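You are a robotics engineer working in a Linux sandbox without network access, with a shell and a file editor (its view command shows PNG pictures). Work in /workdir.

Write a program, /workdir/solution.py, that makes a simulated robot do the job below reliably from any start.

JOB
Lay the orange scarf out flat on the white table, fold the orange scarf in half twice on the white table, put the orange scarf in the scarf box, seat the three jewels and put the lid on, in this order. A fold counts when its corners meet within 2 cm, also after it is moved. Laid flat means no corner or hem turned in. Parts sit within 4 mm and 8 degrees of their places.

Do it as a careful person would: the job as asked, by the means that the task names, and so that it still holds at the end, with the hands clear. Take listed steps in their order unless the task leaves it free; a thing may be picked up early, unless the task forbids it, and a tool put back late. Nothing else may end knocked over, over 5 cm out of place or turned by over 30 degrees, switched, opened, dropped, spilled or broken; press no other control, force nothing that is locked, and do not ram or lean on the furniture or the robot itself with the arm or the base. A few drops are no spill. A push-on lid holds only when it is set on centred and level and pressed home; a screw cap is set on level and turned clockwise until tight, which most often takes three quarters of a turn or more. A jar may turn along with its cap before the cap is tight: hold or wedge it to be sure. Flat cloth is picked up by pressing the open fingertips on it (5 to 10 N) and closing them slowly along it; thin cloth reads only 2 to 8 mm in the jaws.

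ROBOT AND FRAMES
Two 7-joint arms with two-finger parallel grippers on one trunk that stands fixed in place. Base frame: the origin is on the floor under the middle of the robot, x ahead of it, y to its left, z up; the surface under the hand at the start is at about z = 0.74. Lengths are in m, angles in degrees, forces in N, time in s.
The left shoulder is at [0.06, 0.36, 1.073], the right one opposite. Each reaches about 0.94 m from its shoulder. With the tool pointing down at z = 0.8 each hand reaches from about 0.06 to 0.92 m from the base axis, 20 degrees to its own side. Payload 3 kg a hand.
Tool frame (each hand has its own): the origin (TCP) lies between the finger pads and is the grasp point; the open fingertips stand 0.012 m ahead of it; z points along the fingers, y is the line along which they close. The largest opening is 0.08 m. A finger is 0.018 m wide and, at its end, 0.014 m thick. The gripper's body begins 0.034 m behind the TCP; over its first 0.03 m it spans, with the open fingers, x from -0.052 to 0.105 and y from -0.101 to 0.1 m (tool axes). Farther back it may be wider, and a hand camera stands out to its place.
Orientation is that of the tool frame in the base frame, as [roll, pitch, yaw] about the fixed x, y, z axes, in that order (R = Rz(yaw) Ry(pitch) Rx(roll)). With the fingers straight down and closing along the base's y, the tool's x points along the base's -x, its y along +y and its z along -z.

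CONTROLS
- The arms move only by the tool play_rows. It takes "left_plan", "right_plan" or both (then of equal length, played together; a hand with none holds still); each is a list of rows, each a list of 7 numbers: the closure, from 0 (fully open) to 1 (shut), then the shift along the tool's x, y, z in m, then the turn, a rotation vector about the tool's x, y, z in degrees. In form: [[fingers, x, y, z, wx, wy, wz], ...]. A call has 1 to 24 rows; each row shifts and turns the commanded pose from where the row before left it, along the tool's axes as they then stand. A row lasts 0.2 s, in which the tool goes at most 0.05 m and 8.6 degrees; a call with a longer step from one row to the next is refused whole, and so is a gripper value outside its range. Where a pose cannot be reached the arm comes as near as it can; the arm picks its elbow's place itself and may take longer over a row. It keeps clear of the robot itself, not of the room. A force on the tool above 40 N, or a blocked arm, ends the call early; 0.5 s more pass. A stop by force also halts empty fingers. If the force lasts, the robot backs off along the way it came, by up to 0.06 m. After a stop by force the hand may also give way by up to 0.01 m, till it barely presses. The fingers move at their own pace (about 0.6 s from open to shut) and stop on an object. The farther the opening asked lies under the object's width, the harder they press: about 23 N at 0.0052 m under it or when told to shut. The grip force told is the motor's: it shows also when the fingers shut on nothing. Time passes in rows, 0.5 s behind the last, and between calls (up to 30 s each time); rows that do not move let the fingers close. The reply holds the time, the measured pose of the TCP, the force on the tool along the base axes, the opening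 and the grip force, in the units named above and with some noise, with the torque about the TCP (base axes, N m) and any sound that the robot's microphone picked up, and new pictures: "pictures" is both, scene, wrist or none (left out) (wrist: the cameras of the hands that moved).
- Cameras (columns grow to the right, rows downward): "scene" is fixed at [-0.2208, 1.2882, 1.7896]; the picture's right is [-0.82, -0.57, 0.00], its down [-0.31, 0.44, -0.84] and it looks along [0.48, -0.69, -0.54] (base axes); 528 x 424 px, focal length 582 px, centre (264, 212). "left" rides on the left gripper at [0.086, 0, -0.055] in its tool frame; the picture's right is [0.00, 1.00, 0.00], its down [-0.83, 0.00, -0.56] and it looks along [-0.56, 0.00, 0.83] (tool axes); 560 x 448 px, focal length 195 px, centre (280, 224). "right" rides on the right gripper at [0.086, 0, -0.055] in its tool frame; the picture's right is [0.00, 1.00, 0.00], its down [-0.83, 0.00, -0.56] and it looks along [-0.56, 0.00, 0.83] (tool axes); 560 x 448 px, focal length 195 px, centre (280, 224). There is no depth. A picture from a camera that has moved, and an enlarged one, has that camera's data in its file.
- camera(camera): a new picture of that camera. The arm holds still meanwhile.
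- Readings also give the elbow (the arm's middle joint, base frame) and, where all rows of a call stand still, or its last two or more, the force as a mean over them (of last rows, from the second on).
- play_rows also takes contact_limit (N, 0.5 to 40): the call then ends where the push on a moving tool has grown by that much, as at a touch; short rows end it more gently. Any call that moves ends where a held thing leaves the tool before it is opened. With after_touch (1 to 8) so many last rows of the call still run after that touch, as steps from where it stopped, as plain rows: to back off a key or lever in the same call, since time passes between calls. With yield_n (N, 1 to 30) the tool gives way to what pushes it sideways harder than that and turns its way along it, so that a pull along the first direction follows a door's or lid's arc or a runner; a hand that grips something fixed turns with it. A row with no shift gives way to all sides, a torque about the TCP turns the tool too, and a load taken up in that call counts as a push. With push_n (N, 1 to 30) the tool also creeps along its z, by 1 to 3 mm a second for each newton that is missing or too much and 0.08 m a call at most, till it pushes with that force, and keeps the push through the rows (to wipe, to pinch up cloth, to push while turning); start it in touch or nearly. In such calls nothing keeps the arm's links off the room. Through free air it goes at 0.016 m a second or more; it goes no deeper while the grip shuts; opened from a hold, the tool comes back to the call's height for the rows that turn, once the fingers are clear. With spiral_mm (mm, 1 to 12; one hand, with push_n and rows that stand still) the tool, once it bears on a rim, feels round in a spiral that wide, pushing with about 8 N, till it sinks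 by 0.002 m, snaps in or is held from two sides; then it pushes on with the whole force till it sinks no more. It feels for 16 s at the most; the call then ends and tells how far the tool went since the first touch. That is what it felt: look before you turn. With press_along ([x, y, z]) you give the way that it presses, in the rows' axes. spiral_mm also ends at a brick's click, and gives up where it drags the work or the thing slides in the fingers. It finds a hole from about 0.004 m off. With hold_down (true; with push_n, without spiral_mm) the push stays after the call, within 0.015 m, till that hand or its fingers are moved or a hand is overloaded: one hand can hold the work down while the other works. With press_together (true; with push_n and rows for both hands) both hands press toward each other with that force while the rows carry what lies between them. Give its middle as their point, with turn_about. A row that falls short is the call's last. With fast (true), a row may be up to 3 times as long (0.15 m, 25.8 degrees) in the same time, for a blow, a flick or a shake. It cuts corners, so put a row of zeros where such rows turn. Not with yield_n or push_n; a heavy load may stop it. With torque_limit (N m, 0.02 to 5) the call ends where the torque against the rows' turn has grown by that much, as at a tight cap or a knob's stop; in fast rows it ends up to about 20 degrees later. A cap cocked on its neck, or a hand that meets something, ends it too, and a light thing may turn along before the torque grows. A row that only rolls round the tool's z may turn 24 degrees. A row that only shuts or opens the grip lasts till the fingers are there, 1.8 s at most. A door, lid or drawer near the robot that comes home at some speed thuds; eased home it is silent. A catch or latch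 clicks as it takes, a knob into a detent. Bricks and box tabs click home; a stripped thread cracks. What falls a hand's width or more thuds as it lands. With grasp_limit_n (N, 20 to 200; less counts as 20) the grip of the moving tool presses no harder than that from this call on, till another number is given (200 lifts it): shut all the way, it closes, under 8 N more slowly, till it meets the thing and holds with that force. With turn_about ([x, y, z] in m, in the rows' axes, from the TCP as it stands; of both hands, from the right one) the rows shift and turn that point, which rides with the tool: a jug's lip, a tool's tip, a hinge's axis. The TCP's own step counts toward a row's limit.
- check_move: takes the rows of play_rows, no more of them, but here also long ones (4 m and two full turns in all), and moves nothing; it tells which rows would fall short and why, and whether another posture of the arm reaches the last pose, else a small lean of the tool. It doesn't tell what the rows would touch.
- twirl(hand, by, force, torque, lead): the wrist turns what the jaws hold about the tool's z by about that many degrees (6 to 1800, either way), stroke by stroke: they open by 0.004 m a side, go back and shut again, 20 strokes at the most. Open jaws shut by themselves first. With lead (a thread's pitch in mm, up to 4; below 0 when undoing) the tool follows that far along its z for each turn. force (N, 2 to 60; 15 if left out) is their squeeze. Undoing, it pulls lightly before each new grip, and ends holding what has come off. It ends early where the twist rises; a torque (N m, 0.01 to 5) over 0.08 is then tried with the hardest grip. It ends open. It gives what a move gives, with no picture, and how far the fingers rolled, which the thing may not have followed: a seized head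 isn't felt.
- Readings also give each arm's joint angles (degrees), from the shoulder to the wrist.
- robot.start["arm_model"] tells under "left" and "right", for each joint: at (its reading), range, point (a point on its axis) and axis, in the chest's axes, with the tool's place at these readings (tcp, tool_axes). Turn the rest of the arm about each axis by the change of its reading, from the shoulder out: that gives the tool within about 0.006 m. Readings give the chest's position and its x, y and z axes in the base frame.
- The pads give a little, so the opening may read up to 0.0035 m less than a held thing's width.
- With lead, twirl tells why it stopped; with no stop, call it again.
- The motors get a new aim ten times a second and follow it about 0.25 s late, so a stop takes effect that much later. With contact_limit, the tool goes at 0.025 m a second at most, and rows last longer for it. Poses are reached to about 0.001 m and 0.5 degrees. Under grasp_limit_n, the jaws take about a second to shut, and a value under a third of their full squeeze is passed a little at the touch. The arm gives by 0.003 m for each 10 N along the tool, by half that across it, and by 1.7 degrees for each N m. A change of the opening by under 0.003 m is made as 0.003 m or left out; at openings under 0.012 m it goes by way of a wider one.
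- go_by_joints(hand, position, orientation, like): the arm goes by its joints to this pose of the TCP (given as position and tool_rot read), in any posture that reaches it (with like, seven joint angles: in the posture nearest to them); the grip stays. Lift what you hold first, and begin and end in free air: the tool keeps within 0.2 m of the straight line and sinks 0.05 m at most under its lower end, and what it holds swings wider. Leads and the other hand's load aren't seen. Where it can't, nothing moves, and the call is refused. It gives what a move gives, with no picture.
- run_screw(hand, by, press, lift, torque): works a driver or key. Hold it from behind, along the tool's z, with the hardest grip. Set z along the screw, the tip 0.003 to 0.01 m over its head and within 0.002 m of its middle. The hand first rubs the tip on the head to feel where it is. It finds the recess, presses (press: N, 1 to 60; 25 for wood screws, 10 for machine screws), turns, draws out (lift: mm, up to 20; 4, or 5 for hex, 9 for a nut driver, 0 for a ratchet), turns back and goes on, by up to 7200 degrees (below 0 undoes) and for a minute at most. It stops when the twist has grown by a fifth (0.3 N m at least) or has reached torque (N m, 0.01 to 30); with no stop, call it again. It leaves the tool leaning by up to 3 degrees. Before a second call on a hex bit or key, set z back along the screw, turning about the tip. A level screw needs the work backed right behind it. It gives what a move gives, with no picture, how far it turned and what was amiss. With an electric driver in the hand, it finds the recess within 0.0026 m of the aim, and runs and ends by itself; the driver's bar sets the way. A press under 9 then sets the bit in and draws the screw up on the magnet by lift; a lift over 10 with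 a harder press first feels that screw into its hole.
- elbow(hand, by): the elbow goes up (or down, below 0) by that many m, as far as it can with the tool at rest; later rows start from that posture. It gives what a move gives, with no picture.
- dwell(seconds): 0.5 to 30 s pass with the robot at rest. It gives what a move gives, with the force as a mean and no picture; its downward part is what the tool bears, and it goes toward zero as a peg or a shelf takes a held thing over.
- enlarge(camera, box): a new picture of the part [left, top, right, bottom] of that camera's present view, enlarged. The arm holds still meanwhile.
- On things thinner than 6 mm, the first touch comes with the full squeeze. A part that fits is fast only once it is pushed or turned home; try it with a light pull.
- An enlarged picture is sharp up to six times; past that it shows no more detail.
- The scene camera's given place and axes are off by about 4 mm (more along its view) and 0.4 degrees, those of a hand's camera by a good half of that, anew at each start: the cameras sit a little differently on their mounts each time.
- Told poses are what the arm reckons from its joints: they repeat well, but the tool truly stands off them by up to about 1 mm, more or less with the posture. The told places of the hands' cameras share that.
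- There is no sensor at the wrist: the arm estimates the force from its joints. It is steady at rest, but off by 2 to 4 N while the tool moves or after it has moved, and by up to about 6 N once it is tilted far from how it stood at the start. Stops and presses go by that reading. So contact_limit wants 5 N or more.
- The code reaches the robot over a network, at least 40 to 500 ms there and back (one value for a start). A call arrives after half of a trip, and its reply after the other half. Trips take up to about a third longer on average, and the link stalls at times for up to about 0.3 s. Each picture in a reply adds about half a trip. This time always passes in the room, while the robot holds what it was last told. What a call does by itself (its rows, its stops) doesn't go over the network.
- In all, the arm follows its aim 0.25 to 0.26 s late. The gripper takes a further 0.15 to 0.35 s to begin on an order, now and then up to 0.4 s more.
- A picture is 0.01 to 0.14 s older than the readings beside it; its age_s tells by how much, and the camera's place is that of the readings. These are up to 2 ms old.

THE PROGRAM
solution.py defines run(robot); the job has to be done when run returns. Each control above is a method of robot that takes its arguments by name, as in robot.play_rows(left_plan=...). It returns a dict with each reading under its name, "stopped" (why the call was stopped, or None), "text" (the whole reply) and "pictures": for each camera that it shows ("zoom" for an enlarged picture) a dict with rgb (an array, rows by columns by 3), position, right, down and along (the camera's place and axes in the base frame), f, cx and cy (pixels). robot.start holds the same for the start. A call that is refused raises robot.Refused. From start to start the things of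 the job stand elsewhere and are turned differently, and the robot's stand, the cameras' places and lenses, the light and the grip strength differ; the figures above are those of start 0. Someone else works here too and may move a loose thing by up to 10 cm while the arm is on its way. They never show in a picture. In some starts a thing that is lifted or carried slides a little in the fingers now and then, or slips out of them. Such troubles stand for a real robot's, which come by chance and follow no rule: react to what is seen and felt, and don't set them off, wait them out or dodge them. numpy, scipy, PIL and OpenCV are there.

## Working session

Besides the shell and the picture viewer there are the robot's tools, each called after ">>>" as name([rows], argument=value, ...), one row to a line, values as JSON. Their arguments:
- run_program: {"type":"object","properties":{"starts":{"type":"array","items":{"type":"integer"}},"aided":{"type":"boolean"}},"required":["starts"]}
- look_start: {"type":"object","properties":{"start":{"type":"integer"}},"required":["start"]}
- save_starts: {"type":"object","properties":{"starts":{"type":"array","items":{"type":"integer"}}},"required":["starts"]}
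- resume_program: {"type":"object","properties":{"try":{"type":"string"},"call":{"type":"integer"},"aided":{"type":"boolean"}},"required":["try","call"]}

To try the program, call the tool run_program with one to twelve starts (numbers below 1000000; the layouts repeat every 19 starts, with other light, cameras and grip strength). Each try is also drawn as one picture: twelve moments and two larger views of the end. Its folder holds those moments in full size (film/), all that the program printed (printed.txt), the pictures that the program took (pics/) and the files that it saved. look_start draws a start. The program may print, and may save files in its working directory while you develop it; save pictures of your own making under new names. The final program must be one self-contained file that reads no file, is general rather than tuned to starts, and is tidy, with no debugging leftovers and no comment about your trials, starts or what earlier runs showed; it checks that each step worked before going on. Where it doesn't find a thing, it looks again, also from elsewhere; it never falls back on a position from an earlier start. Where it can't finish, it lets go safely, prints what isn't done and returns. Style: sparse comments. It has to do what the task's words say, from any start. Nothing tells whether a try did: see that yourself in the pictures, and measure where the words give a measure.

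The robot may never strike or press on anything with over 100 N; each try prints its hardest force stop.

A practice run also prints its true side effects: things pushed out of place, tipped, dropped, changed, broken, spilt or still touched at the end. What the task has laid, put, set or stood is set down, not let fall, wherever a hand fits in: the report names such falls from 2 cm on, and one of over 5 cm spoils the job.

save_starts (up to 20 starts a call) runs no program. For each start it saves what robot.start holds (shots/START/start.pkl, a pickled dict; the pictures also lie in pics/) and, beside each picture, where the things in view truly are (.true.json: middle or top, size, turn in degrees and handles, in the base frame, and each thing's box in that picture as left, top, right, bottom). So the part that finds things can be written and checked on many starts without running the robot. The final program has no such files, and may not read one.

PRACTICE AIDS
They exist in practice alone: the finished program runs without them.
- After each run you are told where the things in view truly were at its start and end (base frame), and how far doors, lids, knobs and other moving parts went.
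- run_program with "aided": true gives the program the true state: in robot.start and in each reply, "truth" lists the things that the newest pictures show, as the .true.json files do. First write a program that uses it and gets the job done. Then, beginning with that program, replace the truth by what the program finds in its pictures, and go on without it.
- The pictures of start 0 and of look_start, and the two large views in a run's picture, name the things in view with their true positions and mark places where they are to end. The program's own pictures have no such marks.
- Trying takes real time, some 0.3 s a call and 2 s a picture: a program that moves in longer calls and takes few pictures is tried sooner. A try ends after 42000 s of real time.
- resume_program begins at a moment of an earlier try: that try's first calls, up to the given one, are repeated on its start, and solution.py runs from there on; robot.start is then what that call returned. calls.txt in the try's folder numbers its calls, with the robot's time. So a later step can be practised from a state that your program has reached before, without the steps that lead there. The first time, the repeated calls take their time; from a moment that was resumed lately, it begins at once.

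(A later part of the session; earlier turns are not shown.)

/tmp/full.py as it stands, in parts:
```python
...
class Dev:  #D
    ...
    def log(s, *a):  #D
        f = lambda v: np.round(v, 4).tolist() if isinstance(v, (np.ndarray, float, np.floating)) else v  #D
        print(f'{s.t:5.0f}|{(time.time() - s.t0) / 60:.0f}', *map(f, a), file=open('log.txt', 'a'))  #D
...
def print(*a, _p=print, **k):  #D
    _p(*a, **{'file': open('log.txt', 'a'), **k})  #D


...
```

```bash
cd /workdir; python3 dev/s.py 034 70,71,72,76 'watch|TROUBLE|packed|hanging|laid| in |way|Done|CAP|scooped|pinched|slid' 170 6
```

```text
== 70
62|2 watch .257 sides [300,103,304,113] miss [8,0,21,41] -12 .21 d [77,96,114,240,256,267]
74|4 pinched {L: .002} .19 d [78,95,114,220,243,259]
138|14 pinched {R: .0} .31 d [55,147,158,291,300,430]
164|18 pinched {R: .002} .3 d [55,115,119,299,308,407]
197|22 pinched {L: .0024} .44 d [35,223,246,260,276,355]
219|24 watch 1.004 sides [354,353,349,349] miss [0,9,21,10] 4 .96 d [313,346,346,349,478,480]
230|25 slid .3446 .96 d [333,341,347,353,483,487]
246|26 scooped {L: .0016,R: .0016} .96 d [333,342,345,347,481,486]
270|28 watch 1.02 sides [353,354,353,353] miss [0,7,13,5] 0 .99 d [340,349,349,352,490,492]
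280|29 slid .347 .96 d [340,347,348,354,490,492]
295|30 scooped {L: .002,R: .0016} .97 d [340,344,346,348,486,488]
320|33 watch 1.02 sides [350,353,354,352] miss [0,6,12,4] 0 .98 d [343,349,350,353,492,494]
330|34 slid .348 .97 d [342,348,348,354,490,493]
346|34 scooped {L: .002,R: .0016} .98 d [343,346,346,349,488,490]
371|36 watch 1.025 sides [352,353,354,354] miss [0,6,12,5] -1 .99 d [343,350,351,353,492,494]
388|38 pinched {L: .0016,R: .0016} .91 d [323,326,346,353,474,479]
403|39 watch .443 sides [357,153,360,148] miss [0,0,9,2] 0 .5 d [11,14,342,350,351,359]
422|40 scooped {L: .078,R: .0024} .5 d [11,15,340,349,349,358]
442|42 pinched {L: .002} .46 d [8,14,324,330,333,339]
447|43 hanging [[28,55,26,53,-15,75,-131],[61,-13,-41,153,-76,18,-1]] .1 d [10,17,34,35,37,38]
451|43 laid .26 d [3,19,28,30,40,43]
468|44 watch .286 sides [196,199,179,181] miss [5,22,16,8] -11 .27 d [4,18,28,30,39,43]
484|46 pinched {L: .0024} .25 d [3,19,28,30,40,43]
484|46 way 65.3815 34.1956
491|47 in .25 d [14,16,19,33,33,45]
498|47 packed 34100 0 [-.1075,-.1255] [.0875,.0725] [198,195,178,167] [4,23,10,0] .27 d [15,16,19,33,33,46]
678|54 [stopped in row 7 (L hand): force 40 N]
Done.
== 71
83|4 watch .213 sides [294,105,182,121] miss [2,10,9,8] -29 .2 d [98,99,102,108,160,170]
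99|6 pinched {L: .0022} .2 d [97,97,108,125,192,195]
128|11 pinched {R: .0} .27 d [163,164,206,243,319,392]
143|14 [stopped in row 9 (R hand): the held thing L the tool]
145|14 pinched {R: .0019} .25 d [131,157,209,221,311,358]
174|19 pinched {L: .0091} .36 d [118,169,179,260,288,381]
196|22 pinched {L: .0022} .36 d [114,176,178,263,282,380]
218|24 watch .5 sides [235,458,218,158] miss [6,30,3,0] -39 .49 d [116,195,309,333,343,429]
245|27 pinched {L: .0019} .48 d [117,194,309,316,325,416]
276|32 pinched {R: .0014} .37 d [28,172,175,292,303,454]
307|36 pinched {L: .0019} .5 d [48,268,301,310,312,464]
330|38 watch .944 sides [354,330,319,357] miss [10,7,0,21] 3 .91 d [306,319,339,352,439,489]
341|39 slid .352 .95 d [338,341,342,349,481,487]
356|40 scooped {L: .0017,R: .0017} .96 d [338,342,344,346,479,490]
380|42 watch 1.013 sides [352,350,350,352] miss [2,2,10,3] -1 .97 d [341,350,351,351,488,496]
394|43 pinched {L: .0019,R: .0019} .89 d [315,316,349,354,469,475]
410|44 watch .462 sides [358,157,355,157] miss [0,2,2,0] 0 .5 d [4,6,349,351,352,354]
427|45 scooped {L: .0799,R: .0022} .5 d [5,5,348,350,351,353]
446|47 pinched {L: .0024} .45 d [4,5,327,329,329,331]
450|47 hanging [[36,51,9,57,0,71,-137],[20,-9,-1,154,-66,11,-7]] .1 d [3,5,49,51,53,55]
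453|48 laid .26 d [11,16,17,26,29,40]
471|49 watch .276 sides [186,188,185,181] miss [2,14,7,6] -12 .27 d [11,16,17,26,29,40]
484|50 [stopped in row 13 (L hand): the held thing L the tool]
486|51 pinched {L: .0031} .24 d [10,15,19,27,32,41]
486|51 way 123.4171 32.6753
494|52 in .24 d [7,12,28,33,39,44]
500|53 packed 31960 0 [-.0945,-.1305] [.0945,.0655] [162,194,201,166] [0,2,29,5] .26 d [5,12,28,32,38,42]
530|54 TROUBLE the ring is not seated [run,seat] {L: [.614,.473,.82,-101.201,-.3,.2],R: [.361,-.6,1.048,.2,.0,-.2]} {L: .0026,R: .0799}
Done.
== 72
86|3 watch .214 sides [297,105,179,123] miss [1,8,8,9] -29 .2 d [98,99,102,108,160,170]
102|6 pinched {L: .0022} .2 d [95,98,108,115,185,185]
162|18 pinched {R: .0} .37 d [91,99,217,252,300,326]
186|21 pinched {R: .0} .37 d [92,101,218,252,303,327]
207|23 pinched {R: .0} .36 d [92,98,217,251,297,322]
Trying again: the trailing corner was not pinched.
213|24 TROUBLE the trailing corner was not pinched [lay_flat,open_out,take_trailing_corner] {L: [.731,.258,.851,-49.858,13.382,-11.683],R: [.493,-.13,1.021,.101,-.1,-.5]}
251|28 watch .255 sides [189,238,233,173] miss [39,12,54,2] -36 .22 d [34,92,159,168,195,198]
266|29 pinched {L: .003} .2 d [34,98,159,167,186,194]
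297|35 pinched {R: .0} .35 d [118,176,201,201,278,385]
316|38 pinched {R: .0} .35 d [118,174,199,201,277,384]
334|41 pinched {R: .0015} .34 d [118,162,184,201,277,363]
369|45 pinched {L: .0022} .49 d [104,226,270,299,304,455]
392|47 watch .988 sides [354,352,334,354] miss [13,10,3,14] -4 .96 d [312,332,337,341,442,491]
402|47 slid .335 .95 d [328,336,338,340,458,489]
417|48 scooped {L: .0018,R: .002} .96 d [329,334,335,338,455,489]
445|50 watch 1.021 sides [349,352,351,355] miss [7,8,6,7] -1 .98 d [333,339,339,341,461,495]
457|51 pinched {L: .0015,R: .002} .9 d [306,316,338,344,443,479]
473|52 watch .458 sides [357,160,356,149] miss [0,0,0,2] 0 .51 d [17,21,331,339,344,352]
490|53 scooped {L: .0775,R: .003} .5 d [18,21,329,338,342,351]
508|56 pinched {L: .0035} .46 d [15,16,315,320,329,334]
512|56 hanging [[30,51,25,59,-12,79,-129],[29,-17,-7,162,-68,14,-3]] .09 d [24,24,29,37,45,58]
516|57 laid .25 d [17,18,26,33,47,50]
534|59 watch .28 sides [191,185,182,184] miss [5,9,4,3] -9 .27 d [17,17,25,34,47,50]
554|62 pinched {L: .0025} .24 d [18,22,32,34,52,58]
554|62 way 67.8758 36.2538
561|64 in .23 d [16,20,24,24,42,44]
569|65 packed 30523 16 [-.1125,-.1515] [.0835,.0465] [189,203,143,170] [3,30,0,0] .24 d [16,20,24,24,42,44]
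672|72 [the L tool went since the first touch: [-.0014,-.0008,-.0066],stopped in row 3 (L hand): it sank and bears again,or is held from two sides]
731|75 TROUBLE the lid was missed [run,close_box,take_lid,grip] {L: [.523,-.004,.776,-1.099,-.2,-.4],R: [.361,-.598,1.05,.1,.0,-.1]} {L: .0,R: .08}
Done.
== 76
83|3 watch .255 sides [261,151,265,106] miss [15,25,22,20] -5 .25 d [47,65,95,115,129,147]
96|5 pinched {L: .0022} .23 d [47,64,94,131,146,161]
156|16 pinched {R: .0} .33 d [86,128,145,246,290,386]
183|20 pinched {R: .0021} .3 d [85,98,103,254,300,351]
211|23 pinched {L: .0021} .35 d [50,148,184,235,271,308]
233|26 watch .527 sides [217,233,259,432] miss [92,0,0,10] 22 .51 d [163,182,262,320,340,343]
246|27 pinched {L: .0021} .48 d [165,180,258,322,333,341]
278|31 pinched {R: .0027} .34 d [74,118,186,258,308,425]
310|36 pinched {L: .002} .48 d [80,196,208,221,285,385]
331|38 watch .975 sides [350,339,337,356] miss [4,14,0,18] 4 .94 d [316,327,338,344,446,489]
342|39 slid .3396 .95 d [333,337,338,351,469,492]
356|40 scooped {L: .0018,R: .0025} .95 d [333,335,341,348,471,488]
381|42 watch 1.012 sides [351,351,349,353] miss [0,6,4,5] -1 .97 d [339,345,346,352,479,498]
397|43 pinched {L: .002,R: .002} .9 d [313,319,344,349,462,475]
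412|44 watch .444 sides [355,159,355,147] miss [0,0,6,0] 0 .49 d [10,16,346,348,348,350]
431|45 scooped {L: .0778,R: .0027} .48 d [11,16,343,345,347,349]
449|47 pinched {L: .0028} .46 d [7,13,327,330,331,334]
453|47 hanging [[27,53,27,57,-15,71,-131],[11,-10,7,155,-64,10,-8]] .1 d [17,22,28,30,53,53]
457|48 laid .27 d [13,17,29,37,42,51]
473|49 watch .294 sides [194,190,196,183] miss [1,17,3,5] -10 .28 d [13,16,29,37,42,51]
498|52 pinched {L: .0038} .25 d [15,17,31,39,45,54]
498|52 way 69.688 34.9194
505|53 in .24 d [13,21,34,39,50,52]
512|53 packed 33936 0 [-.0855,-.1315] [.1085,.0695] [198,188,180,171] [7,15,2,0] .27 d [11,21,34,39,48,50]
607|57 [stopped in row 4 (L hand): the held thing L the tool]
Trying again: stopped in row 4 (L hand): the held thing L the tool.
607|57 TROUBLE stopped in row 4 (L hand): the held thing L the tool [run,seat,take_jewel,grip,play] {L: [.57,.005,.822,-69.6,.0,.2],R: [.362,-.601,1.05,.1,.0,.0]} {L: .0,
635|57 [stopped in row 5 (L hand): the held thing L the tool]
Trying again: stopped in row 5 (L hand): the held thing L the tool.
635|57 TROUBLE stopped in row 5 (L hand): the held thing L the tool [run,seat,take_jewel,grip,play] {L: [.57,.004,.81,-68.3,.0,-.1],R: [.36,-.599,1.05,.1,.0,.0]} {L: .0,R
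694|60 [stopped in row 4 (R hand): the held thing L the tool]
Trying again: stopped in row 4 (R hand): the held thing L the tool.
694|60 TROUBLE stopped in row 4 (R hand): the held thing L the tool [run,close_box,bring_to_L,move,take_lid,grip,play] {L: [.362,.599,1.052,-.301,-.2,.3],R: [.765,-.416,.
Done.
```

```bash
cd /workdir; python3 dev/s.py 034 70,71,72,76 'watch \.[24]|hanging|laid| in |packed|pinched|K' 260 6 | grep -E '==|hanging|laid| in |packed|watch .4|watch .2[789]' | sed -E 's/\[\[-?[0-9]+,-?[0-9]+,[-0-9,]*\],\[[-0-9,]*\]\]//; s/sides.*T /T /'; cat dev/tag.py
```

```text
== 70
447|43 hanging  T [[.447,-.17,.812],[.442,-.167,.828],[.442,-.135,.809],[.452,-.136,.807]] .1 d [10,17,34,35,37,38]
451|43 laid T [[.448,-.061,.741],[.445,-.059,.741],[.429,-.022,.742],[.446,-.031,.741]] .26 d [3,19,28,30,40,43]
491|47 in T [[.666,.232,.745],[.661,.246,.746],[.633,.262,.754],[.647,.259,.745]] .25 d [14,16,19,33,33,45]
498|47 packed 34100 0 [-.1075,-.1255] [.0875,.0725] [198,195,178,167] [4,23,10,0] T [[.667,.232,.745],[.661,.246,.746],[.633,.262,.753],[.647,.259,.745]] .27 d [15,16,19,33,33,46]
678|54 [stopped in row 7 (L hand): force 40 N]
== 71
143|14 [stopped in row 9 (R hand): the held thing L the tool]
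450|47 hanging  T [[.446,-.175,.824],[.447,-.176,.827],[.458,-.131,.804],[.463,-.129,.802]] .1 d [3,5,49,51,53,55]
453|48 laid T [[.437,-.028,.741],[.438,-.039,.743],[.435,.001,.746],[.444,-.013,.741]] .26 d [11,16,17,26,29,40]
484|50 [stopped in row 13 (L hand): the held thing L the tool]
494|52 in T [[.729,.233,.745],[.732,.239,.748],[.694,.215,.746],[.702,.225,.745]] .24 d [7,12,28,33,39,44]
500|53 packed 31960 0 [-.0945,-.1305] [.0945,.0655] [162,194,201,166] [0,2,29,5] T [[.729,.234,.745],[.731,.239,.747],[.695,.216,.749],[.702,.225,.745]] .26 d [5,12,28,32,38,42]
== 72
512|56 hanging  T [[.397,-.142,.81],[.416,-.157,.807],[.398,-.179,.813],[.408,-.197,.827]] .09 d [24,24,29,37,45,58]
516|57 laid T [[.387,.002,.741],[.405,-.026,.747],[.39,-.048,.744],[.401,-.04,.757]] .25 d [17,18,26,33,47,50]
561|64 in T [[.627,.257,.745],[.646,.271,.753],[.663,.261,.768],[.661,.277,.765]] .23 d [16,20,24,24,42,44]
569|65 packed 30523 16 [-.1125,-.1515] [.0835,.0465] [189,203,143,170] [3,30,0,0] T [[.627,.257,.745],[.646,.271,.753],[.663,.261,.767],[.661,.277,.765]] .24 d [16,20,24,24,42,44]
672|72 [the L tool went since the first touch: [-.0014,-.0008,-.0066],stopped in row 3 (L hand): it sank and bears again,or is held from two sides]
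== 76
453|47 hanging  T [[.443,-.171,.82],[.448,-.201,.824],[.443,-.149,.815],[.455,-.152,.803]] .1 d [17,22,28,30,53,53]
457|48 laid T [[.436,-.042,.748],[.444,-.047,.758],[.431,.0,.741],[.441,-.014,.741]] .27 d [13,17,29,37,42,51]
505|53 in T [[.549,.235,.753],[.559,.239,.761],[.522,.276,.763],[.531,.264,.748]] .24 d [13,21,34,39,50,52]
512|53 packed 33936 0 [-.0855,-.1315] [.1085,.0695] [198,188,180,171] [7,15,2,0] T [[.549,.236,.754],[.558,.239,.761],[.522,.275,.762],[.531,.264,.746]] .27 d [11,21,34,39,48,50]
607|57 [stopped in row 4 (L hand): the held thing L the tool]
Trying again: stopped in row 4 (L hand): the held thing L the tool.
607|57 TROUBLE stopped in row 4 (L hand): the held thing L the tool [run,seat,take_jewel,grip,play] {L: [.57,.005,.822,-69.6,.0,.2],R: [.362,-.601,1.05,.1,.0,.0]} {L: .0,R: .0799}
635|57 [stopped in row 5 (L hand): the held thing L the tool]
Trying again: stopped in row 5 (L hand): the held thing L the tool.
635|57 TROUBLE stopped in row 5 (L hand): the held thing L the tool [run,seat,take_jewel,grip,play] {L: [.57,.004,.81,-68.3,.0,-.1],R: [.36,-.599,1.05,.1,.0,.0]} {L: .0,R: .0799}
694|60 [stopped in row 4 (R hand): the held thing L the tool]
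Trying again: stopped in row 4 (R hand): the held thing L the tool.
694|60 TROUBLE stopped in row 4 (R hand): the held thing L the tool [run,close_box,bring_to_L,move,take_lid,grip,play] {L: [.362,.599,1.052,-.301,-.2,.3],R: [.765,-.416,.838,89.9,.1,.0]} {L: .0797,R: .0}
# tag.py run starts regex [offset,offset] : the pictures taken just before log lines that match
import sys,re,glob
sys.path[:0]=['/workdir/dev']; from v import load,sheet
run,starts,pat=sys.argv[1:4]; kw=dict(a.split('=') for a in sys.argv[4:]); offs=[int(o) for o in kw.pop('o','0').split(',')]; top=int(kw.pop('n',99)); ims=[]
for d in sorted(glob.glob(f'/workdir/runs/{run}_start*'),key=lambda d:int(d.split('start')[-1])):
    k=d.split('start')[-1]
    if starts!='all' and k not in starts.split(','): continue
    P=load(d.split('/')[-1]); n=0
    for l in open(d+'/log.txt'):
        if re.search(pat,l) and n<top:
            n+=1; t=float(l.split('|')[0]); i=max(j for j,p in enumerate(P) if p['t']<=t+.6)
            ims+=[(P[i+o]['pic']['rgb'],f"{k}:{i+o} {P[i+o]['tag']} {P[i+o]['t']:.0f}") for o in offs if i+o<len(P)]
sheet(ims,**{k:int(v) for k,v in kw.items()})
```

```bash
cd /workdir; python3 dev/s.py 034 69,73,74,75,77,78,79,80 'watch|TROUBLE|packed|laid|Done|CAP' 135 9 | grep -v '^Trying'
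```

```text
== 69
99|4 watch .212 sides [293,101,182,126] miss [4,8,10,10] -30 .2 d [98,99,102,108,160,170]
157|14 TROUBLE a hand did not reach its pose [lay_flat,open_out,take_trailing_corner,haul,play] {L: [.31,-.222,1.178,-50.1,.2,.0],R: [.
181|16 watch .238 sides [205,136,285,137] miss [27,8,31,30] -3 .22 d [79,81,93,122,173,181]
292|31 watch .709 sides [281,240,303,340] miss [8,6,0,12] 20 .67 d [164,223,302,334,343,370]
409|46 watch .498 sides [227,525,231,193] miss [1,53,23,0] -44 .5 d [18,250,264,313,319,452]
505|56 watch .839 sides [353,267,310,383] miss [19,11,0,16] 6 .82 d [215,332,339,352,432,437]
551|60 watch 1.0 sides [346,349,349,350] miss [0,10,9,6] 0 .97 d [333,336,339,355,465,497]
581|64 watch .45 sides [352,155,356,155] miss [0,0,5,2] 0 .49 d [4,16,334,338,347,351]
620|74 laid .27 d [22,25,32,35,49,57]
638|77 watch .294 sides [203,185,191,185] miss [4,22,0,5] -9 .28 d [21,25,32,36,48,57]
668|84 packed 33265 0 [-.0815,-.1355] [.1175,.0775] [210,216,172,147] [0,34,6,0] .26 d [29,30,37,48,50,72]
668|84 TROUBLE the scarf does not lie well in the box [run,fold_and_pack] {L: [.684,.212,1.0,10.4,.1,.0],R: [.358,-.6,1.049,.001,.4,.1]
683|84 watch .285 sides [209,204,173,170] miss [12,18,10,0] 11 .26 d [29,30,37,48,50,72]
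689|85 TROUBLE stopped in row 24 (L hand): force 40 N [lay_flat,open_out,pick_up,pinch,play] {L: [.731,.284,.781,-135.799,.2,.3],R: [.3
708|86 watch .287 sides [205,205,176,170] miss [9,15,7,0] 10 .26 d [28,30,37,48,50,71]
713|86 TROUBLE stopped in row 24 (L hand): force 40 N [lay_flat,open_out,pick_up,pinch,play] {L: [.733,.284,.781,-138.2,.1,.1],R: [.361
733|88 watch .29 sides [203,206,181,168] miss [8,12,6,0] 10 .27 d [27,29,37,47,48,71]
740|89 TROUBLE stopped in row 1 (L hand): force 48 N [lay_flat,open_out,pick_up,pinch,play] {L: [.734,.286,.779,-136.061,-1.102,3.199],
759|90 watch .289 sides [202,206,182,166] miss [7,11,7,0] 9 .27 d [27,29,37,46,47,70]
765|90 TROUBLE stopped in row 24 (L hand): force 40 N [lay_flat,open_out,pick_up,pinch,play] {L: [.732,.289,.78,-134.999,.2,.3],R: [.36
783|91 watch .29 sides [200,204,182,168] miss [6,10,7,0] 10 .27 d [27,29,39,47,47,70]
789|91 TROUBLE stopped in row 24 (L hand): force 40 N [lay_flat,open_out,pick_up,pinch,play] {L: [.734,.288,.78,-135.099,.2,.2],R: [.36
807|93 watch .289 sides [201,204,181,168] miss [6,9,7,0] 10 .27 d [27,29,38,47,47,70]
815|94 TROUBLE stopped in row 1 (L hand): force 54 N [lay_flat,open_out,pick_up,pinch,play] {L: [.739,.29,.781,-136.166,-1.402,2.699],R
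838|96 watch .289 sides [201,202,181,168] miss [6,9,4,0] 11 .27 d [26,29,38,46,46,69]
844|96 TROUBLE stopped in row 24 (L hand): force 40 N [lay_flat,open_out,pick_up,pinch,play] {L: [.739,.292,.781,-137.4,.3,.0],R: [.361
863|97 watch .288 sides [200,203,182,169] miss [5,8,7,0] 11 .27 d [25,28,38,45,46,68]
...
== 73
84|3 watch .232 sides [205,161,332,105] miss [0,14,72,32] -18 .21 d [53,98,104,117,165,168]
220|26 watch .881 sides [367,263,329,366] miss [15,6,0,8] 16 .85 d [243,333,354,357,424,479]
269|30 watch 1.007 sides [350,347,350,353] miss [2,0,5,5] 2 .98 d [341,343,351,355,484,498]
300|34 watch .462 sides [357,155,357,158] miss [0,0,1,2] 0 .51 d [4,12,348,352,355,359]
338|38 laid .25 d [6,8,8,23,29,31]
356|40 watch .275 sides [190,179,182,181] miss [3,1,6,0] -14 .27 d [6,8,9,23,29,32]
383|43 packed 25745 0 [-.0995,-.1375] [.1065,.0615] [273,131,212,189] [2,79,1,10] .19 d [6,9,14,17,24,30]
383|43 TROUBLE the scarf does not lie well in the box [run,fold_and_pack] {L: [.664,.298,1.001,31.4,.0,-.2],R: [.359,-.6,1.048,.199,.2,
406|44 watch .217 sides [250,117,195,203] miss [12,54,4,13] 18 .19 d [6,9,14,17,24,30]
412|44 TROUBLE stopped in row 24 (L hand): force 40 N [lay_flat,open_out,pick_up,pinch,play] {L: [.69,.412,.764,-128.2,.3,.0],R: [.361,
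430|45 watch .219 sides [249,117,193,206] miss [14,51,4,13] 19 .2 d [7,9,14,17,24,30]
463|49 TROUBLE a hand did not reach its pose [lay_flat,open_out,take_trailing_corner,pinch,play] {L: [.781,.176,.851,-50.191,13.271,-11
496|52 watch .148 sides [106,178,131,131] miss [0,24,13,18] -26 .14 d [13,21,29,34,39,58]
610|69 watch 1.002 sides [354,350,343,356] miss [8,6,5,17] -2 .97 d [321,343,344,354,472,490]
656|77 watch 1.03 sides [354,355,353,355] miss [2,2,8,3] 0 .98 d [342,351,353,354,492,497]
686|82 watch .427 sides [356,145,359,142] miss [0,0,2,0] 0 .48 d [10,16,346,348,351,353]
729|92 laid .26 d [5,26,33,38,56,61]
748|96 watch .282 sides [207,176,190,172] miss [7,12,0,4] -6 .27 d [5,26,33,38,56,61]
748|96 TROUBLE the fold is not true [run,fold_and_pack] {L: [.541,.028,1.129,-.101,.2,-.3],R: [.361,-.6,1.051,.2,.0,.1]} {L: .0799,R: .
762|96 watch .281 sides [206,176,189,172] miss [8,12,0,4] -6 .27 d [5,26,33,38,56,61]
849|125 CAP
== 74
70|3 TROUBLE the ring was missed [clear_with_L,move,take_jewel,grip] {L: [.487,-.215,.765,-68.099,.4,.1],R: [.359,-.597,1.049,.0,.0,.1]
112|4 watch .206 sides [218,133,324,99] miss [3,20,33,42] -38 .2 d [69,87,93,94,146,157]
244|25 watch .687 sides [387,214,300,353] miss [15,89,0,23] 26 .64 d [66,247,308,326,342,376]
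338|38 watch .538 sides [534,221,207,229] miss [36,14,0,2] 43 .53 d [23,324,327,334,343,494]
435|48 watch .532 sides [525,230,205,212] miss [7,27,0,1] 43 .53 d [25,313,336,338,342,495]
540|61 watch .453 sides [507,212,185,216] miss [33,18,0,0] 42 .45 d [18,289,305,311,315,466]
631|83 watch .487 sides [73,577,341,355] miss [17,83,15,0] -6 .48 d [27,310,324,324,338,483]
718|106 watch .493 sides [231,506,226,177] miss [0,22,29,1] -44 .47 d [19,309,326,328,336,461]
780|125 TROUBLE a hand did not reach its pose [lay_flat,open_out,take_apex,pinch,play] {L: [.62,-.168,.892,-41.821,12.0,-.098],R: [.48,
782|125 CAP
== 75
132|5 watch .201 sides [218,126,245,101] miss [0,11,31,3] -8 .18 d [82,92,105,110,151,168]
241|21 watch .499 sides [210,516,235,194] miss [2,27,26,0] -45 .5 d [54,256,279,295,338,454]
352|37 watch .495 sides [511,232,187,212] miss [21,20,0,2] 45 .49 d [51,290,299,310,338,493]
466|48 watch .936 sides [349,316,336,355] miss [8,30,0,19] 5 .9 d [285,318,319,347,412,479]
523|53 watch .993 sides [344,351,353,347] miss [2,27,1,8] -3 .96 d [314,322,341,344,435,496]
578|56 watch 1.0 sides [347,345,354,362] miss [9,30,3,9] -7 .97 d [309,318,341,348,429,498]
603|58 TROUBLE stopped in row 4 (L hand): force 40 N [lay_flat,lay_again,grip_overhang,play] {L: [.373,.079,.735,-90.016,.347,54.8],R: 
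638|61 watch .898 sides [349,301,351,326] miss [0,1,1,9] -4 .91 d [320,333,340,341,452,491]
694|69 watch .905 sides [351,294,353,331] miss [4,0,2,9] -4 .87 d [291,293,318,343,416,465]
748|78 watch .917 sides [353,302,353,337] miss [9,1,1,9] -4 .88 d [291,302,315,342,421,462]
805|87 watch .921 sides [353,304,353,339] miss [9,4,2,9] -4 .89 d [292,307,315,343,428,462]
861|96 watch .928 sides [353,312,352,336] miss [7,10,1,8] -3 .89 d [291,308,315,343,427,461]
917|105 watch .936 sides [349,319,354,335] miss [5,10,2,9] -5 .9 d [291,321,329,343,446,461]
972|115 watch .932 sides [350,317,354,330] miss [3,11,2,9] -3 .9 d [291,312,314,343,431,460]
1029|125 CAP
== 77
85|3 watch .218 sides [256,128,225,107] miss [9,24,35,8] -16 .19 d [74,76,103,118,130,148]
127|10 TROUBLE the lid was missed [clear_with_R,move,take_lid,grip] {L: [.559,.448,1.361,-53.8,-.1,.0],R: [.682,-.292,.777,108.401,.1,.
256|27 watch .485 sides [214,505,225,189] miss [4,31,35,4] -42 .49 d [16,316,322,328,332,432]
360|40 watch .5 sides [212,512,219,199] miss [0,28,35,2] -44 .5 d [18,304,312,331,342,445]
458|51 watch .96 sides [351,327,329,360] miss [12,4,0,8] 1 .93 d [310,315,353,355,462,478]
516|55 watch .996 sides [348,349,348,346] miss [0,3,6,4] -1 .96 d [337,348,351,353,483,498]
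533|56 TROUBLE the middle of the scarf was not pinched [first_fold] {L: [.576,.187,.86,-90.6,.0,-.1],R: [.573,-.136,.86,89.1,.1,.0]} {L
552|56 watch .961 sides [353,317,347,351] miss [5,0,1,6] -2 .93 d [318,343,347,354,472,490]
609|61 watch 1.004 sides [350,352,348,348] miss [0,4,7,3] -1 .97 d [339,348,350,354,485,497]
638|66 watch .429 sides [359,147,357,144] miss [0,1,10,0] 0 .48 d [12,16,343,350,351,358]
680|75 laid .25 d [4,20,20,23,33,36]
698|78 watch .288 sides [195,190,186,186] miss [6,7,17,3] -11 .27 d [4,20,21,22,34,36]
733|87 packed 36225 0 [-.0785,-.1325] [.1115,.0905] [194,227,167,193] [0,40,7,8] .27 d [7,25,26,33,52,54]
733|87 TROUBLE the scarf does not lie well in the box [run,fold_and_pack] {L: [.716,.376,.999,-7.9,.1,.0],R: [.359,-.599,1.048,.0,.1,.2
750|88 watch .315 sides [192,216,175,216] miss [1,28,11,7] -7 .27 d [7,25,26,33,52,54]
756|88 TROUBLE stopped in row 23 (L hand): force 40 N [lay_flat,open_out,pick_up,pinch,play] {L: [.801,.425,.78,-130.199,.1,.4],R: [.36
777|89 watch .316 sides [194,216,176,214] miss [2,29,10,6] -7 .28 d [6,25,26,33,53,54]
810|101 TROUBLE a hand did not reach its pose [lay_flat,open_out,take_trailing_corner,pinch,play] {L: [.73,.302,.849,-49.947,13.596,-11
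848|110 watch .182 sides [141,160,172,139] miss [3,17,14,23] -37 .18 d [21,26,51,70,76,94]
898|126 CAP
== 78
45|2 TROUBLE the ring was missed [clear_with_L,move,take_jewel,grip] {L: [.541,-.116,.765,-59.5,.3,.0],R: [.36,-.599,1.047,.1,.0,-.1]} 
84|4 watch .243 sides [210,157,260,92] miss [12,19,42,17] -1 .2 d [59,75,104,106,113,132]
122|9 TROUBLE stopped in row 5 (R hand): the held thing L the tool [clear_with_R,move,take_lid,grip,play] {L: [.56,.45,1.36,-57.2,.1,.1
238|26 watch 1.011 sides [348,353,348,354] miss [4,11,0,5] 1 .97 d [335,340,342,346,465,498]
289|31 watch 1.02 sides [351,353,351,353] miss [3,8,0,3] -1 .98 d [341,345,346,350,475,502]
319|34 watch .438 sides [362,153,357,144] miss [0,0,10,3] 0 .49 d [17,22,332,344,352,364]
356|39 laid .25 d [7,16,18,22,28,36]
373|40 watch .289 sides [192,199,192,180] miss [5,24,20,4] -10 .28 d [8,17,20,22,29,37]
403|43 packed 30883 0 [-.1115,-.1255] [.0885,.0695] [150,201,205,150] [0,0,35,5] .25 d [19,24,31,32,43,55]
438|45 TROUBLE stopped in row 5 (R hand): the held thing L the tool [run,seat,bring_to_L,move,take_jewel,grip,play] {L: [.361,.6,1.051,
519|47 TROUBLE stopped in row 5 (R hand): the held thing L the tool [run,seat,bring_to_L,move,take_jewel,grip,play] {L: [.36,.6,1.05,-.
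660|54 TROUBLE the lid did not go into its place [run,close_box,insert] {L: [.69,.38,.82,-129.514,-.5,1.6],R: [.359,-.598,1.05,-.2,.0,-
703|57 TROUBLE the box or the lid is not where it was [run,close_box,measure] {L: [.689,.374,1.0,-130.0,.2,.0],R: [.362,-.598,1.05,.3,.
759|59 TROUBLE the box or the lid is not where it was [run,close_box,measure] {L: [.69,.378,1.001,-130.5,-.1,.2],R: [.362,-.598,1.051,.
816|61 TROUBLE the box or the lid is not where it was [run,close_box,measure] {L: [.689,.374,.999,-130.6,.1,-.1],R: [.359,-.599,1.051,.
872|63 TROUBLE the box or the lid is not where it was [run,close_box,measure] {L: [.69,.374,1.0,-130.8,.0,.1],R: [.36,-.6,1.049,.0,.0,.
...
== 79
59|2 TROUBLE the ring was missed [clear_with_L,move,take_jewel,grip] {L: [.63,-.106,.764,-69.301,.2,-.3],R: [.36,-.6,1.05,.001,.3,.2]} 
160|7 watch .21 sides [244,142,234,89] miss [2,8,22,25] -15 .2 d [67,81,111,129,139,172]
292|27 watch .473 sides [219,486,199,187] miss [5,26,1,2] -43 .48 d [18,319,331,333,341,444]
425|44 watch .883 sides [318,325,311,361] miss [12,7,0,9] 2 .85 d [290,310,318,350,424,471]
483|48 watch .984 sides [342,354,353,335] miss [0,4,10,5] 0 .95 d [340,342,343,349,481,490]
538|52 watch .989 sides [343,357,354,335] miss [0,4,8,5] 0 .95 d [332,343,348,352,485,487]
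592|56 watch .994 sides [346,358,355,334] miss [0,6,10,4] 0 .96 d [336,344,347,352,487,487]
646|60 watch .995 sides [344,358,355,335] miss [0,5,9,4] 0 .95 d [331,344,349,352,486,486]
700|68 watch 1.001 sides [346,358,356,338] miss [0,5,9,4] 1 .96 d [334,343,349,352,487,487]
736|74 watch .443 sides [359,155,354,146] miss [0,0,0,9] 1 .49 d [15,31,342,352,354,363]
786|86 laid .26 d [11,44,51,55,55,62]
807|89 watch .29 sides [195,188,184,193] miss [7,17,0,16] -13 .27 d [11,44,52,55,56,63]
843|97 packed 37539 0 [-.1015,-.1215] [.1075,.0855] [205,192,188,188] [5,18,0,10] .27 d [14,16,30,44,56,67]
1049|116 TROUBLE the lid is not home [run,close_box] {L: [.696,.397,.878,-11.316,1.3,-.7],R: [.358,-.599,1.052,.1,.0,-.3]} {L: .0229,R:
1113|120 TROUBLE stopped in row 4 (L hand): the held thing L the tool [run,close_box,take_lid,grip,play] {L: [.69,.082,.839,-91.6,.0,.0
1185|123 TROUBLE stopped in row 1 (L hand): force 40 N [run,close_box,take_lid,grip,play] {L: [.689,.078,.777,-92.5,-.1,-.2],R: [.359,-
1216|125 CAP
== 80
59|2 watch .258 sides [284,148,207,126] miss [22,32,24,7] 8 .21 d [68,81,106,110,113,151]
191|24 watch .502 sides [515,206,211,210] miss [14,16,2,0] 44 .5 d [20,315,331,341,353,492]
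283|37 watch .942 sides [355,332,321,359] miss [11,26,0,7] 3 .9 d [293,314,332,343,426,477]
305|38 TROUBLE stopped in row 5 (L hand): force 47 N [lay_flat,lay_again,grip_overhang,play] {L: [.371,.092,.731,-89.502,.859,54.397],R
335|40 watch .893 sides [349,308,338,326] miss [0,0,0,8] -4 .91 d [321,327,329,344,440,493]
357|41 TROUBLE stopped in row 5 (R hand): force 43 N [lay_flat,lay_again,grip_overhang,play] {L: [.367,.099,.745,-90.122,.343,54.3],R: 
384|43 watch .842 sides [345,293,344,302] miss [0,0,6,6] -2 .86 d [311,324,328,332,444,470]
434|46 watch .835 sides [350,303,355,286] miss [0,1,16,21] -1 .8 d [206,264,325,332,354,447]
455|47 TROUBLE stopped in row 4 (R hand): force 40 N [lay_flat,lay_again,grip_overhang,play] {L: [.374,.099,.732,-89.453,1.038,54.696],
485|49 watch .791 sides [349,275,353,280] miss [0,0,5,28] -2 .82 d [229,266,322,327,362,448]
535|53 watch .825 sides [349,284,356,295] miss [25,12,6,15] -3 .79 d [240,258,319,334,384,436]
582|57 watch .815 sides [350,290,357,285] miss [23,19,7,15] 0 .78 d [224,252,323,335,384,426]
602|58 TROUBLE stopped in row 5 (L hand): force 40 N [lay_flat,lay_again,grip_overhang,play] {L: [.373,.103,.733,-89.396,.863,54.597],R
631|61 watch .69 sides [351,245,354,234] miss [0,0,7,14] 0 .75 d [224,249,327,333,384,427]
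656|64 TROUBLE the scarf slipped from the fingers [lay_flat,lay_again,grip_overhang,haul] {L: [.367,.101,.775,-89.9,.0,54.8],R: [.364,-
694|70 watch .197 sides [194,188,218,146] miss [9,57,10,31] 30 .19 d [44,55,58,79,85,133]
796|99 watch .767 sides [289,306,275,363] miss [16,8,0,18] 3 .74 d [237,259,265,338,352,421]
885|126 CAP
```

```bash
cd /workdir; python3 dev/tag.py 034 70,71,72,76 'watch 0.2[789]' o=-2,-1,0 cols=3 w=520 n=1
```

```text
(no output)
```

View /workdir/pics/a.png

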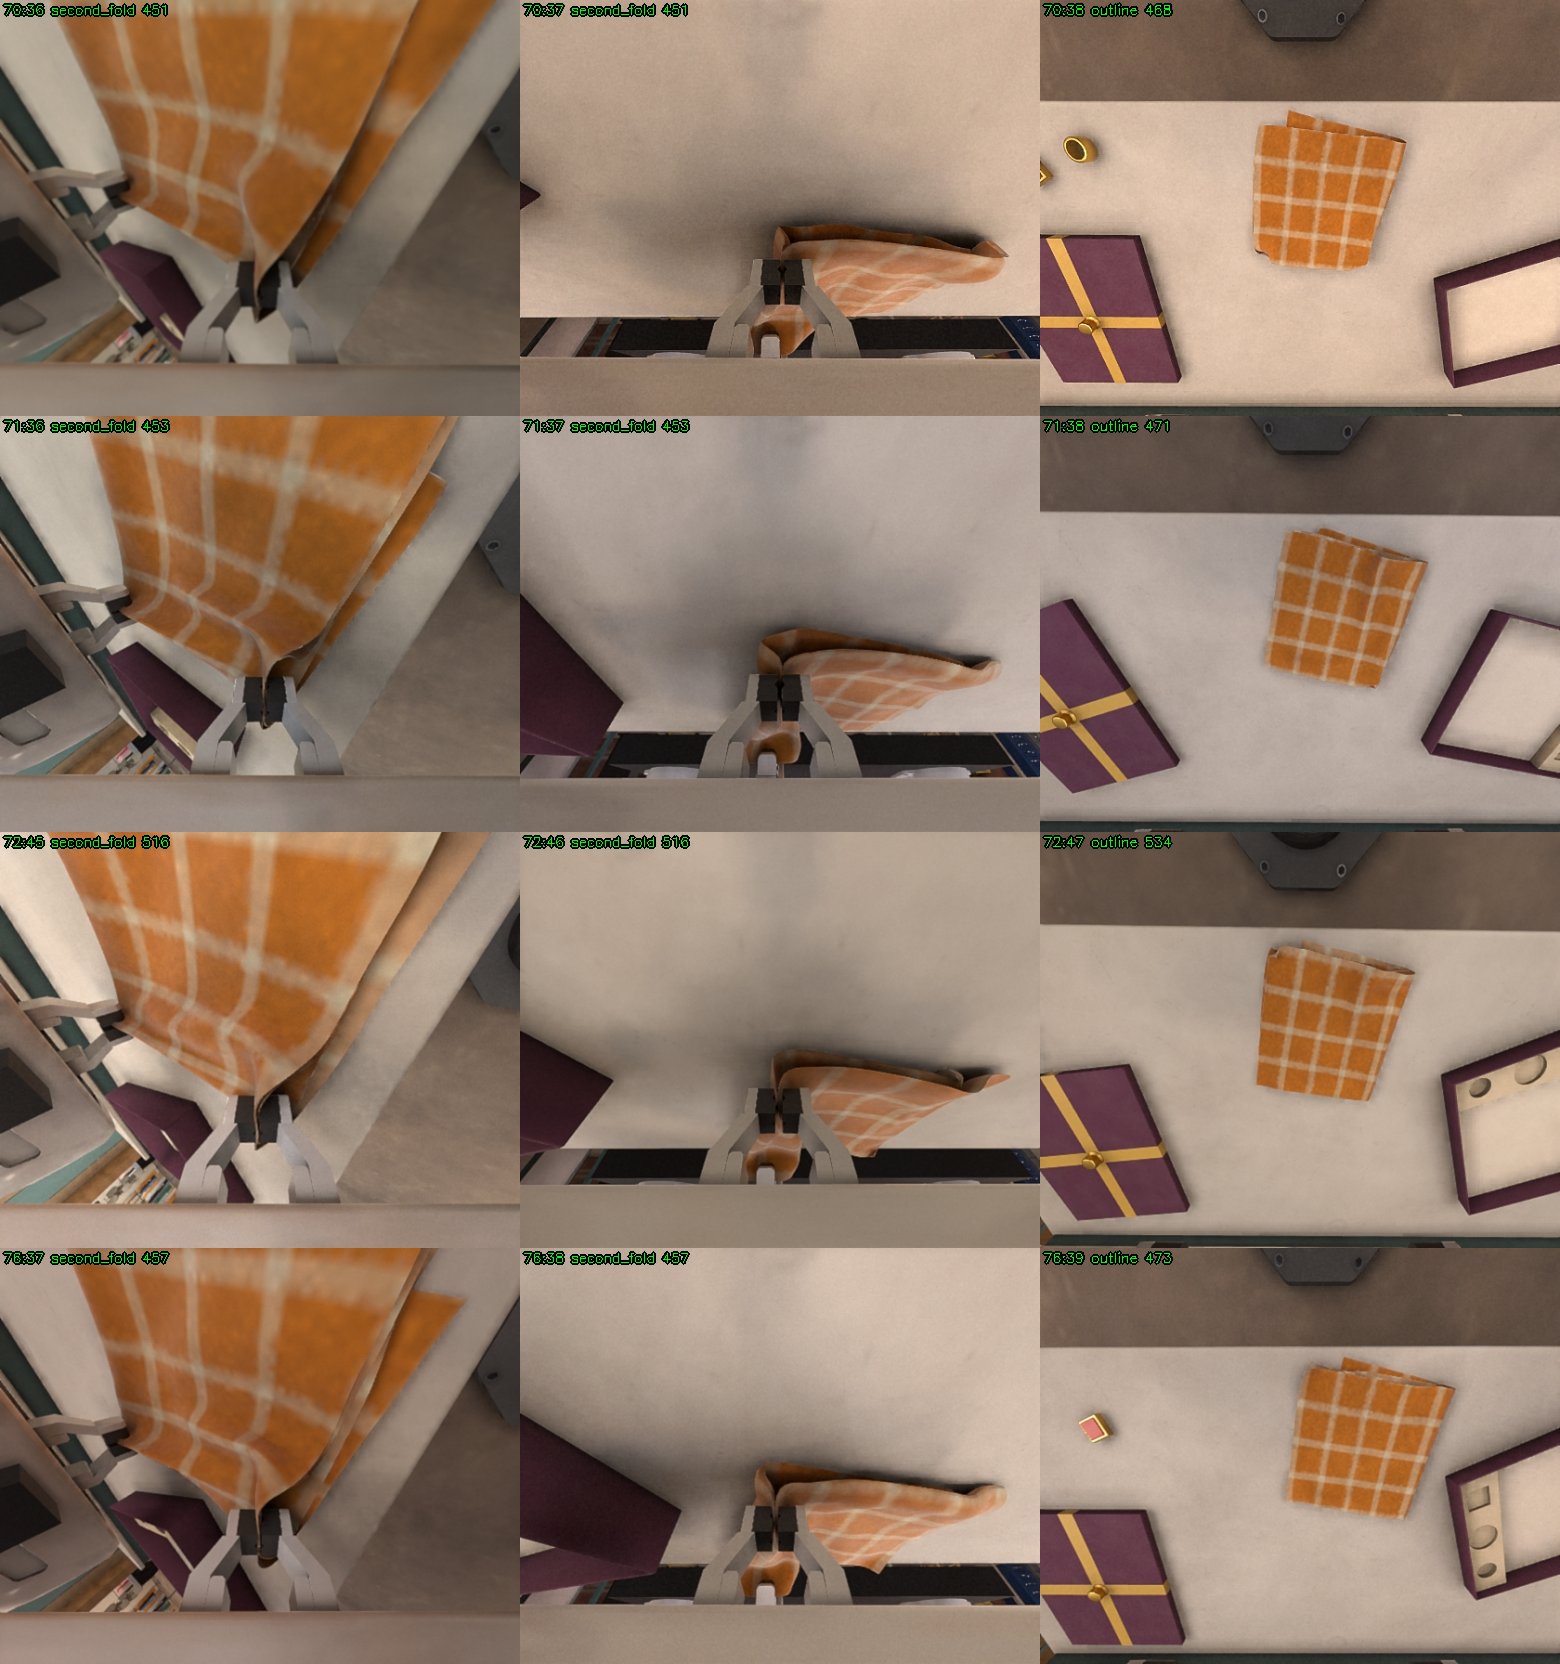

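```bash
cd /workdir; cat > dev/f1.py <<'E'
# f1.py run : true corner offsets (mm) around the folds
import sys,re,glob,numpy as np
def T(l):
    return np.array(eval(re.search(r' T (\[\[.*\]\]) ',l).group(1)))*1000
for d in sorted(glob.glob(f'/workdir/runs/{sys.argv[1]}_start*')):
    L=[l for l in open(d+'/log.txt') if ' T [[' in l]
    for i,l in enumerate(L):
        if 'hanging' in l:
            j=max(k for k in range(i) if 'watch' in L[k]); j0=max(k for k in range(j) if 'watch' in L[k])
            c0=T(L[j0]); near=np.argsort(c0[:,0])[:2]; far=np.argsort(c0[:,0])[2:]
            NL,NR=sorted(near,key=lambda k:-c0[k,1]); FL,FR=sorted(far,key=lambda k:-c0[k,1])
            f=lambda v:'(%3d %3d %3d)'%tuple(v)
            c=T(L[j]); s=d.split('start')[-1]+' flat z '+str((c0[[NL,NR,FR,FL],2]-741).astype(int))+' F1 far-near L'+f(c[FL]-c[NL])+' R'+f(c[FR]-c[NR])+' z'+str((c[[NL,NR],2]-741).astype(int))
            k=min([k for k in range(i,len(L)) if 'watch' in L[k]],default=None)
            if k: c=T(L[k]); s+=' F2 vs NL: FL'+f(c[FL]-c[NL])+' FR'+f(c[FR]-c[NL])+' NR'+f(c[NR]-c[NL])
            print(s)
E
python3 dev/f1.py 034;  python3 dev/f1.py 032
```

```text
69 flat z [0 0 1 3] F1 far-near L(  2  -4  -2) R( -8 -13  -5) z[8 0] F2 vs NL: FL( 13 -17   0) FR(  5 -48   2) NR( 30 -49   1)
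70 flat z [2 0 0 1] F1 far-near L(  6  -9  -5) R( 12  -8   4) z[-1 -8] F2 vs NL: FL( 16  -9  -1) FR( 19 -39  -1) NR( 15 -37  -1)
71 flat z [0 2 0 0] F1 far-near L(  6  -3   0) R(  3  -2  -2) z[-1  1] F2 vs NL: FL(  9 -14  -5) FR(  2 -29  -5) NR(  3 -40  -3)
72 flat z [5 9 0 7] F1 far-near L( 15  -8 -13) R( -8 -13  -8) z[ 7 12] F2 vs NL: FL( 18 -29   6) FR(  4 -50   3) NR( 14 -43  16)
73 flat z [ 1  0 18  0] F1 far-near L(  2   4  -1) R(  3   7 -10) z[-2  3] F2 vs NL: FL( -1  -9   1) FR( -6  -2   1) NR( -9 -30   9)
73 flat z [8 0 0 7] F1 far-near L(  3  -2 -16) R(  9   5  -1) z[15  0] F2 vs NL: FL( 12 -23   4) FR(  8 -56   0) NR( 10 -61   0)
76 flat z [ 4 18  0  2] F1 far-near L(  6  -2  -9) R( -2  -2 -16) z[-1 14] F2 vs NL: FL( 10 -13   0) FR(  6 -41   7) NR( 14 -46  17)
77 flat z [8 0 0 0] F1 far-near L( 12  -7   8) R(  8  -8   5) z[-15 -10] F2 vs NL: FL( 18 -14   0) FR( 13 -34   1) NR(  9 -33   3)
78 flat z [ 0  8  8 11] F1 far-near L( 10 -12   7) R(  8 -20  -7) z[-14   1] F2 vs NL: FL( 25 -16   2) FR( 18 -13  -1) NR( 20 -31   9)
79 flat z [0 1 3 1] F1 far-near L( 12  10  27) R(  4  11 -10) z[-27   0] F2 vs NL: FL( 51   4 -12) FR( 16 -40 -11) NR( 20 -51 -11)
```

```bash
cd /workdir; python3 dev/tag.py 034 69,70,71,72,73,76,77,78,79 'watch 0.4[2-6][0-9]* sides \[3[56]' o=-2,0 cols=6 w=330 n=1
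```

```text
(no output)
```

View /workdir/pics/a.png

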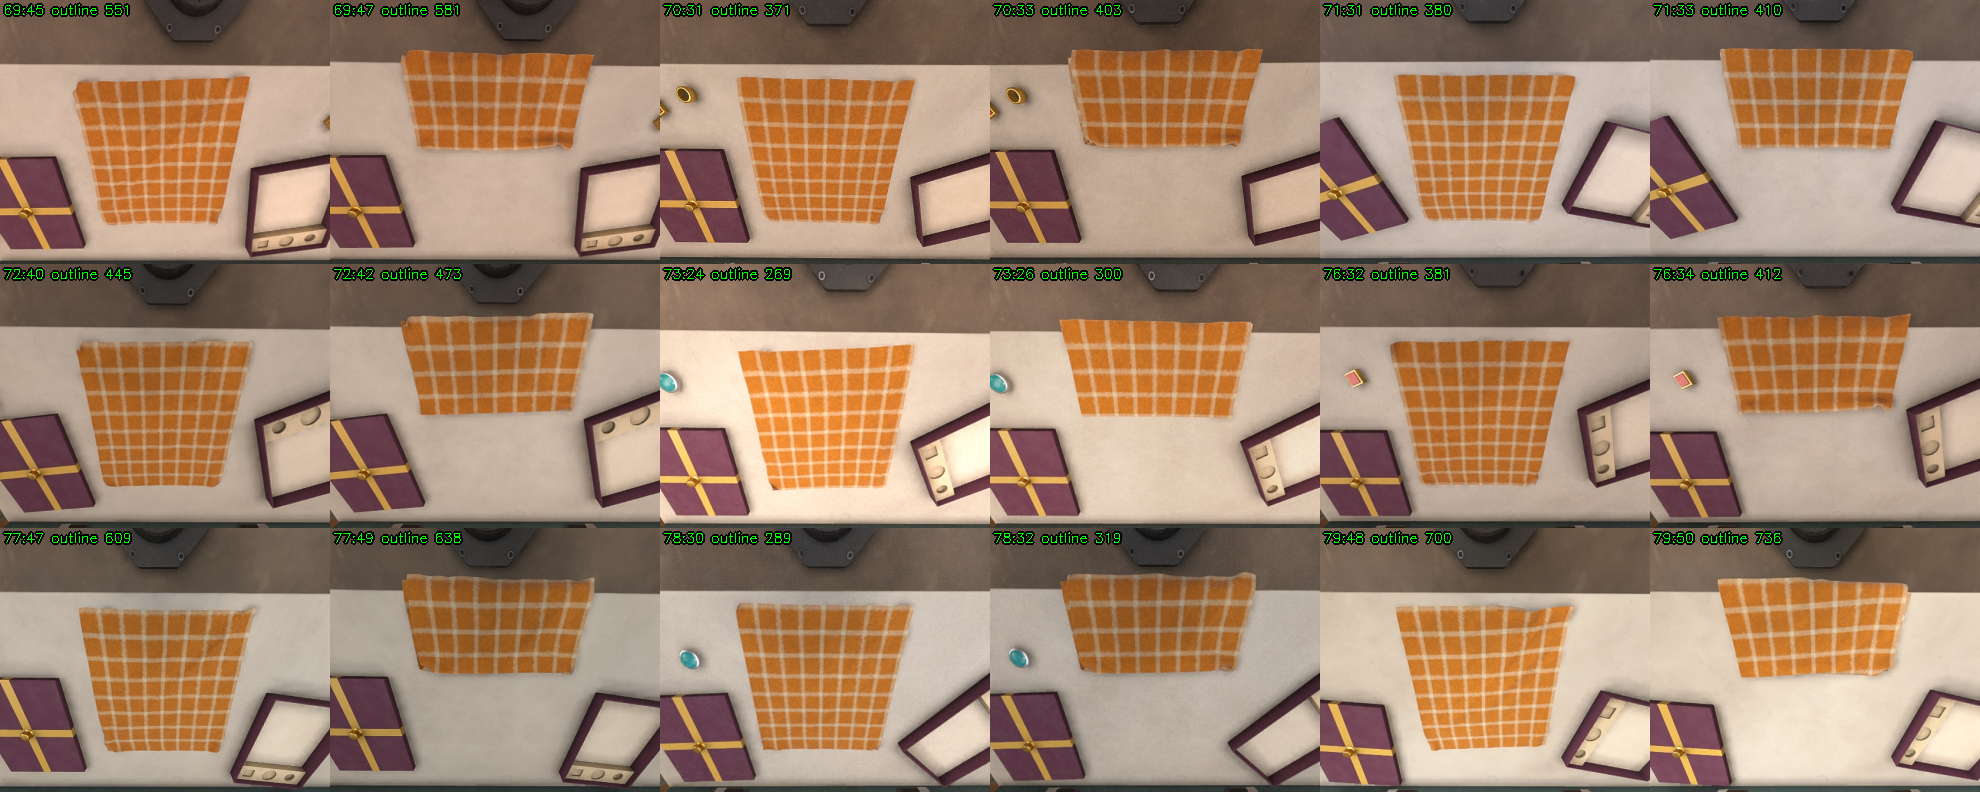

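```bash
cd /workdir; python3 dev/tag.py 034 69,71,72,76,77,78 'scooped .*left.: 0.00' o=-1,0 cols=4 w=420 n=1
```

```text
(no output)
```

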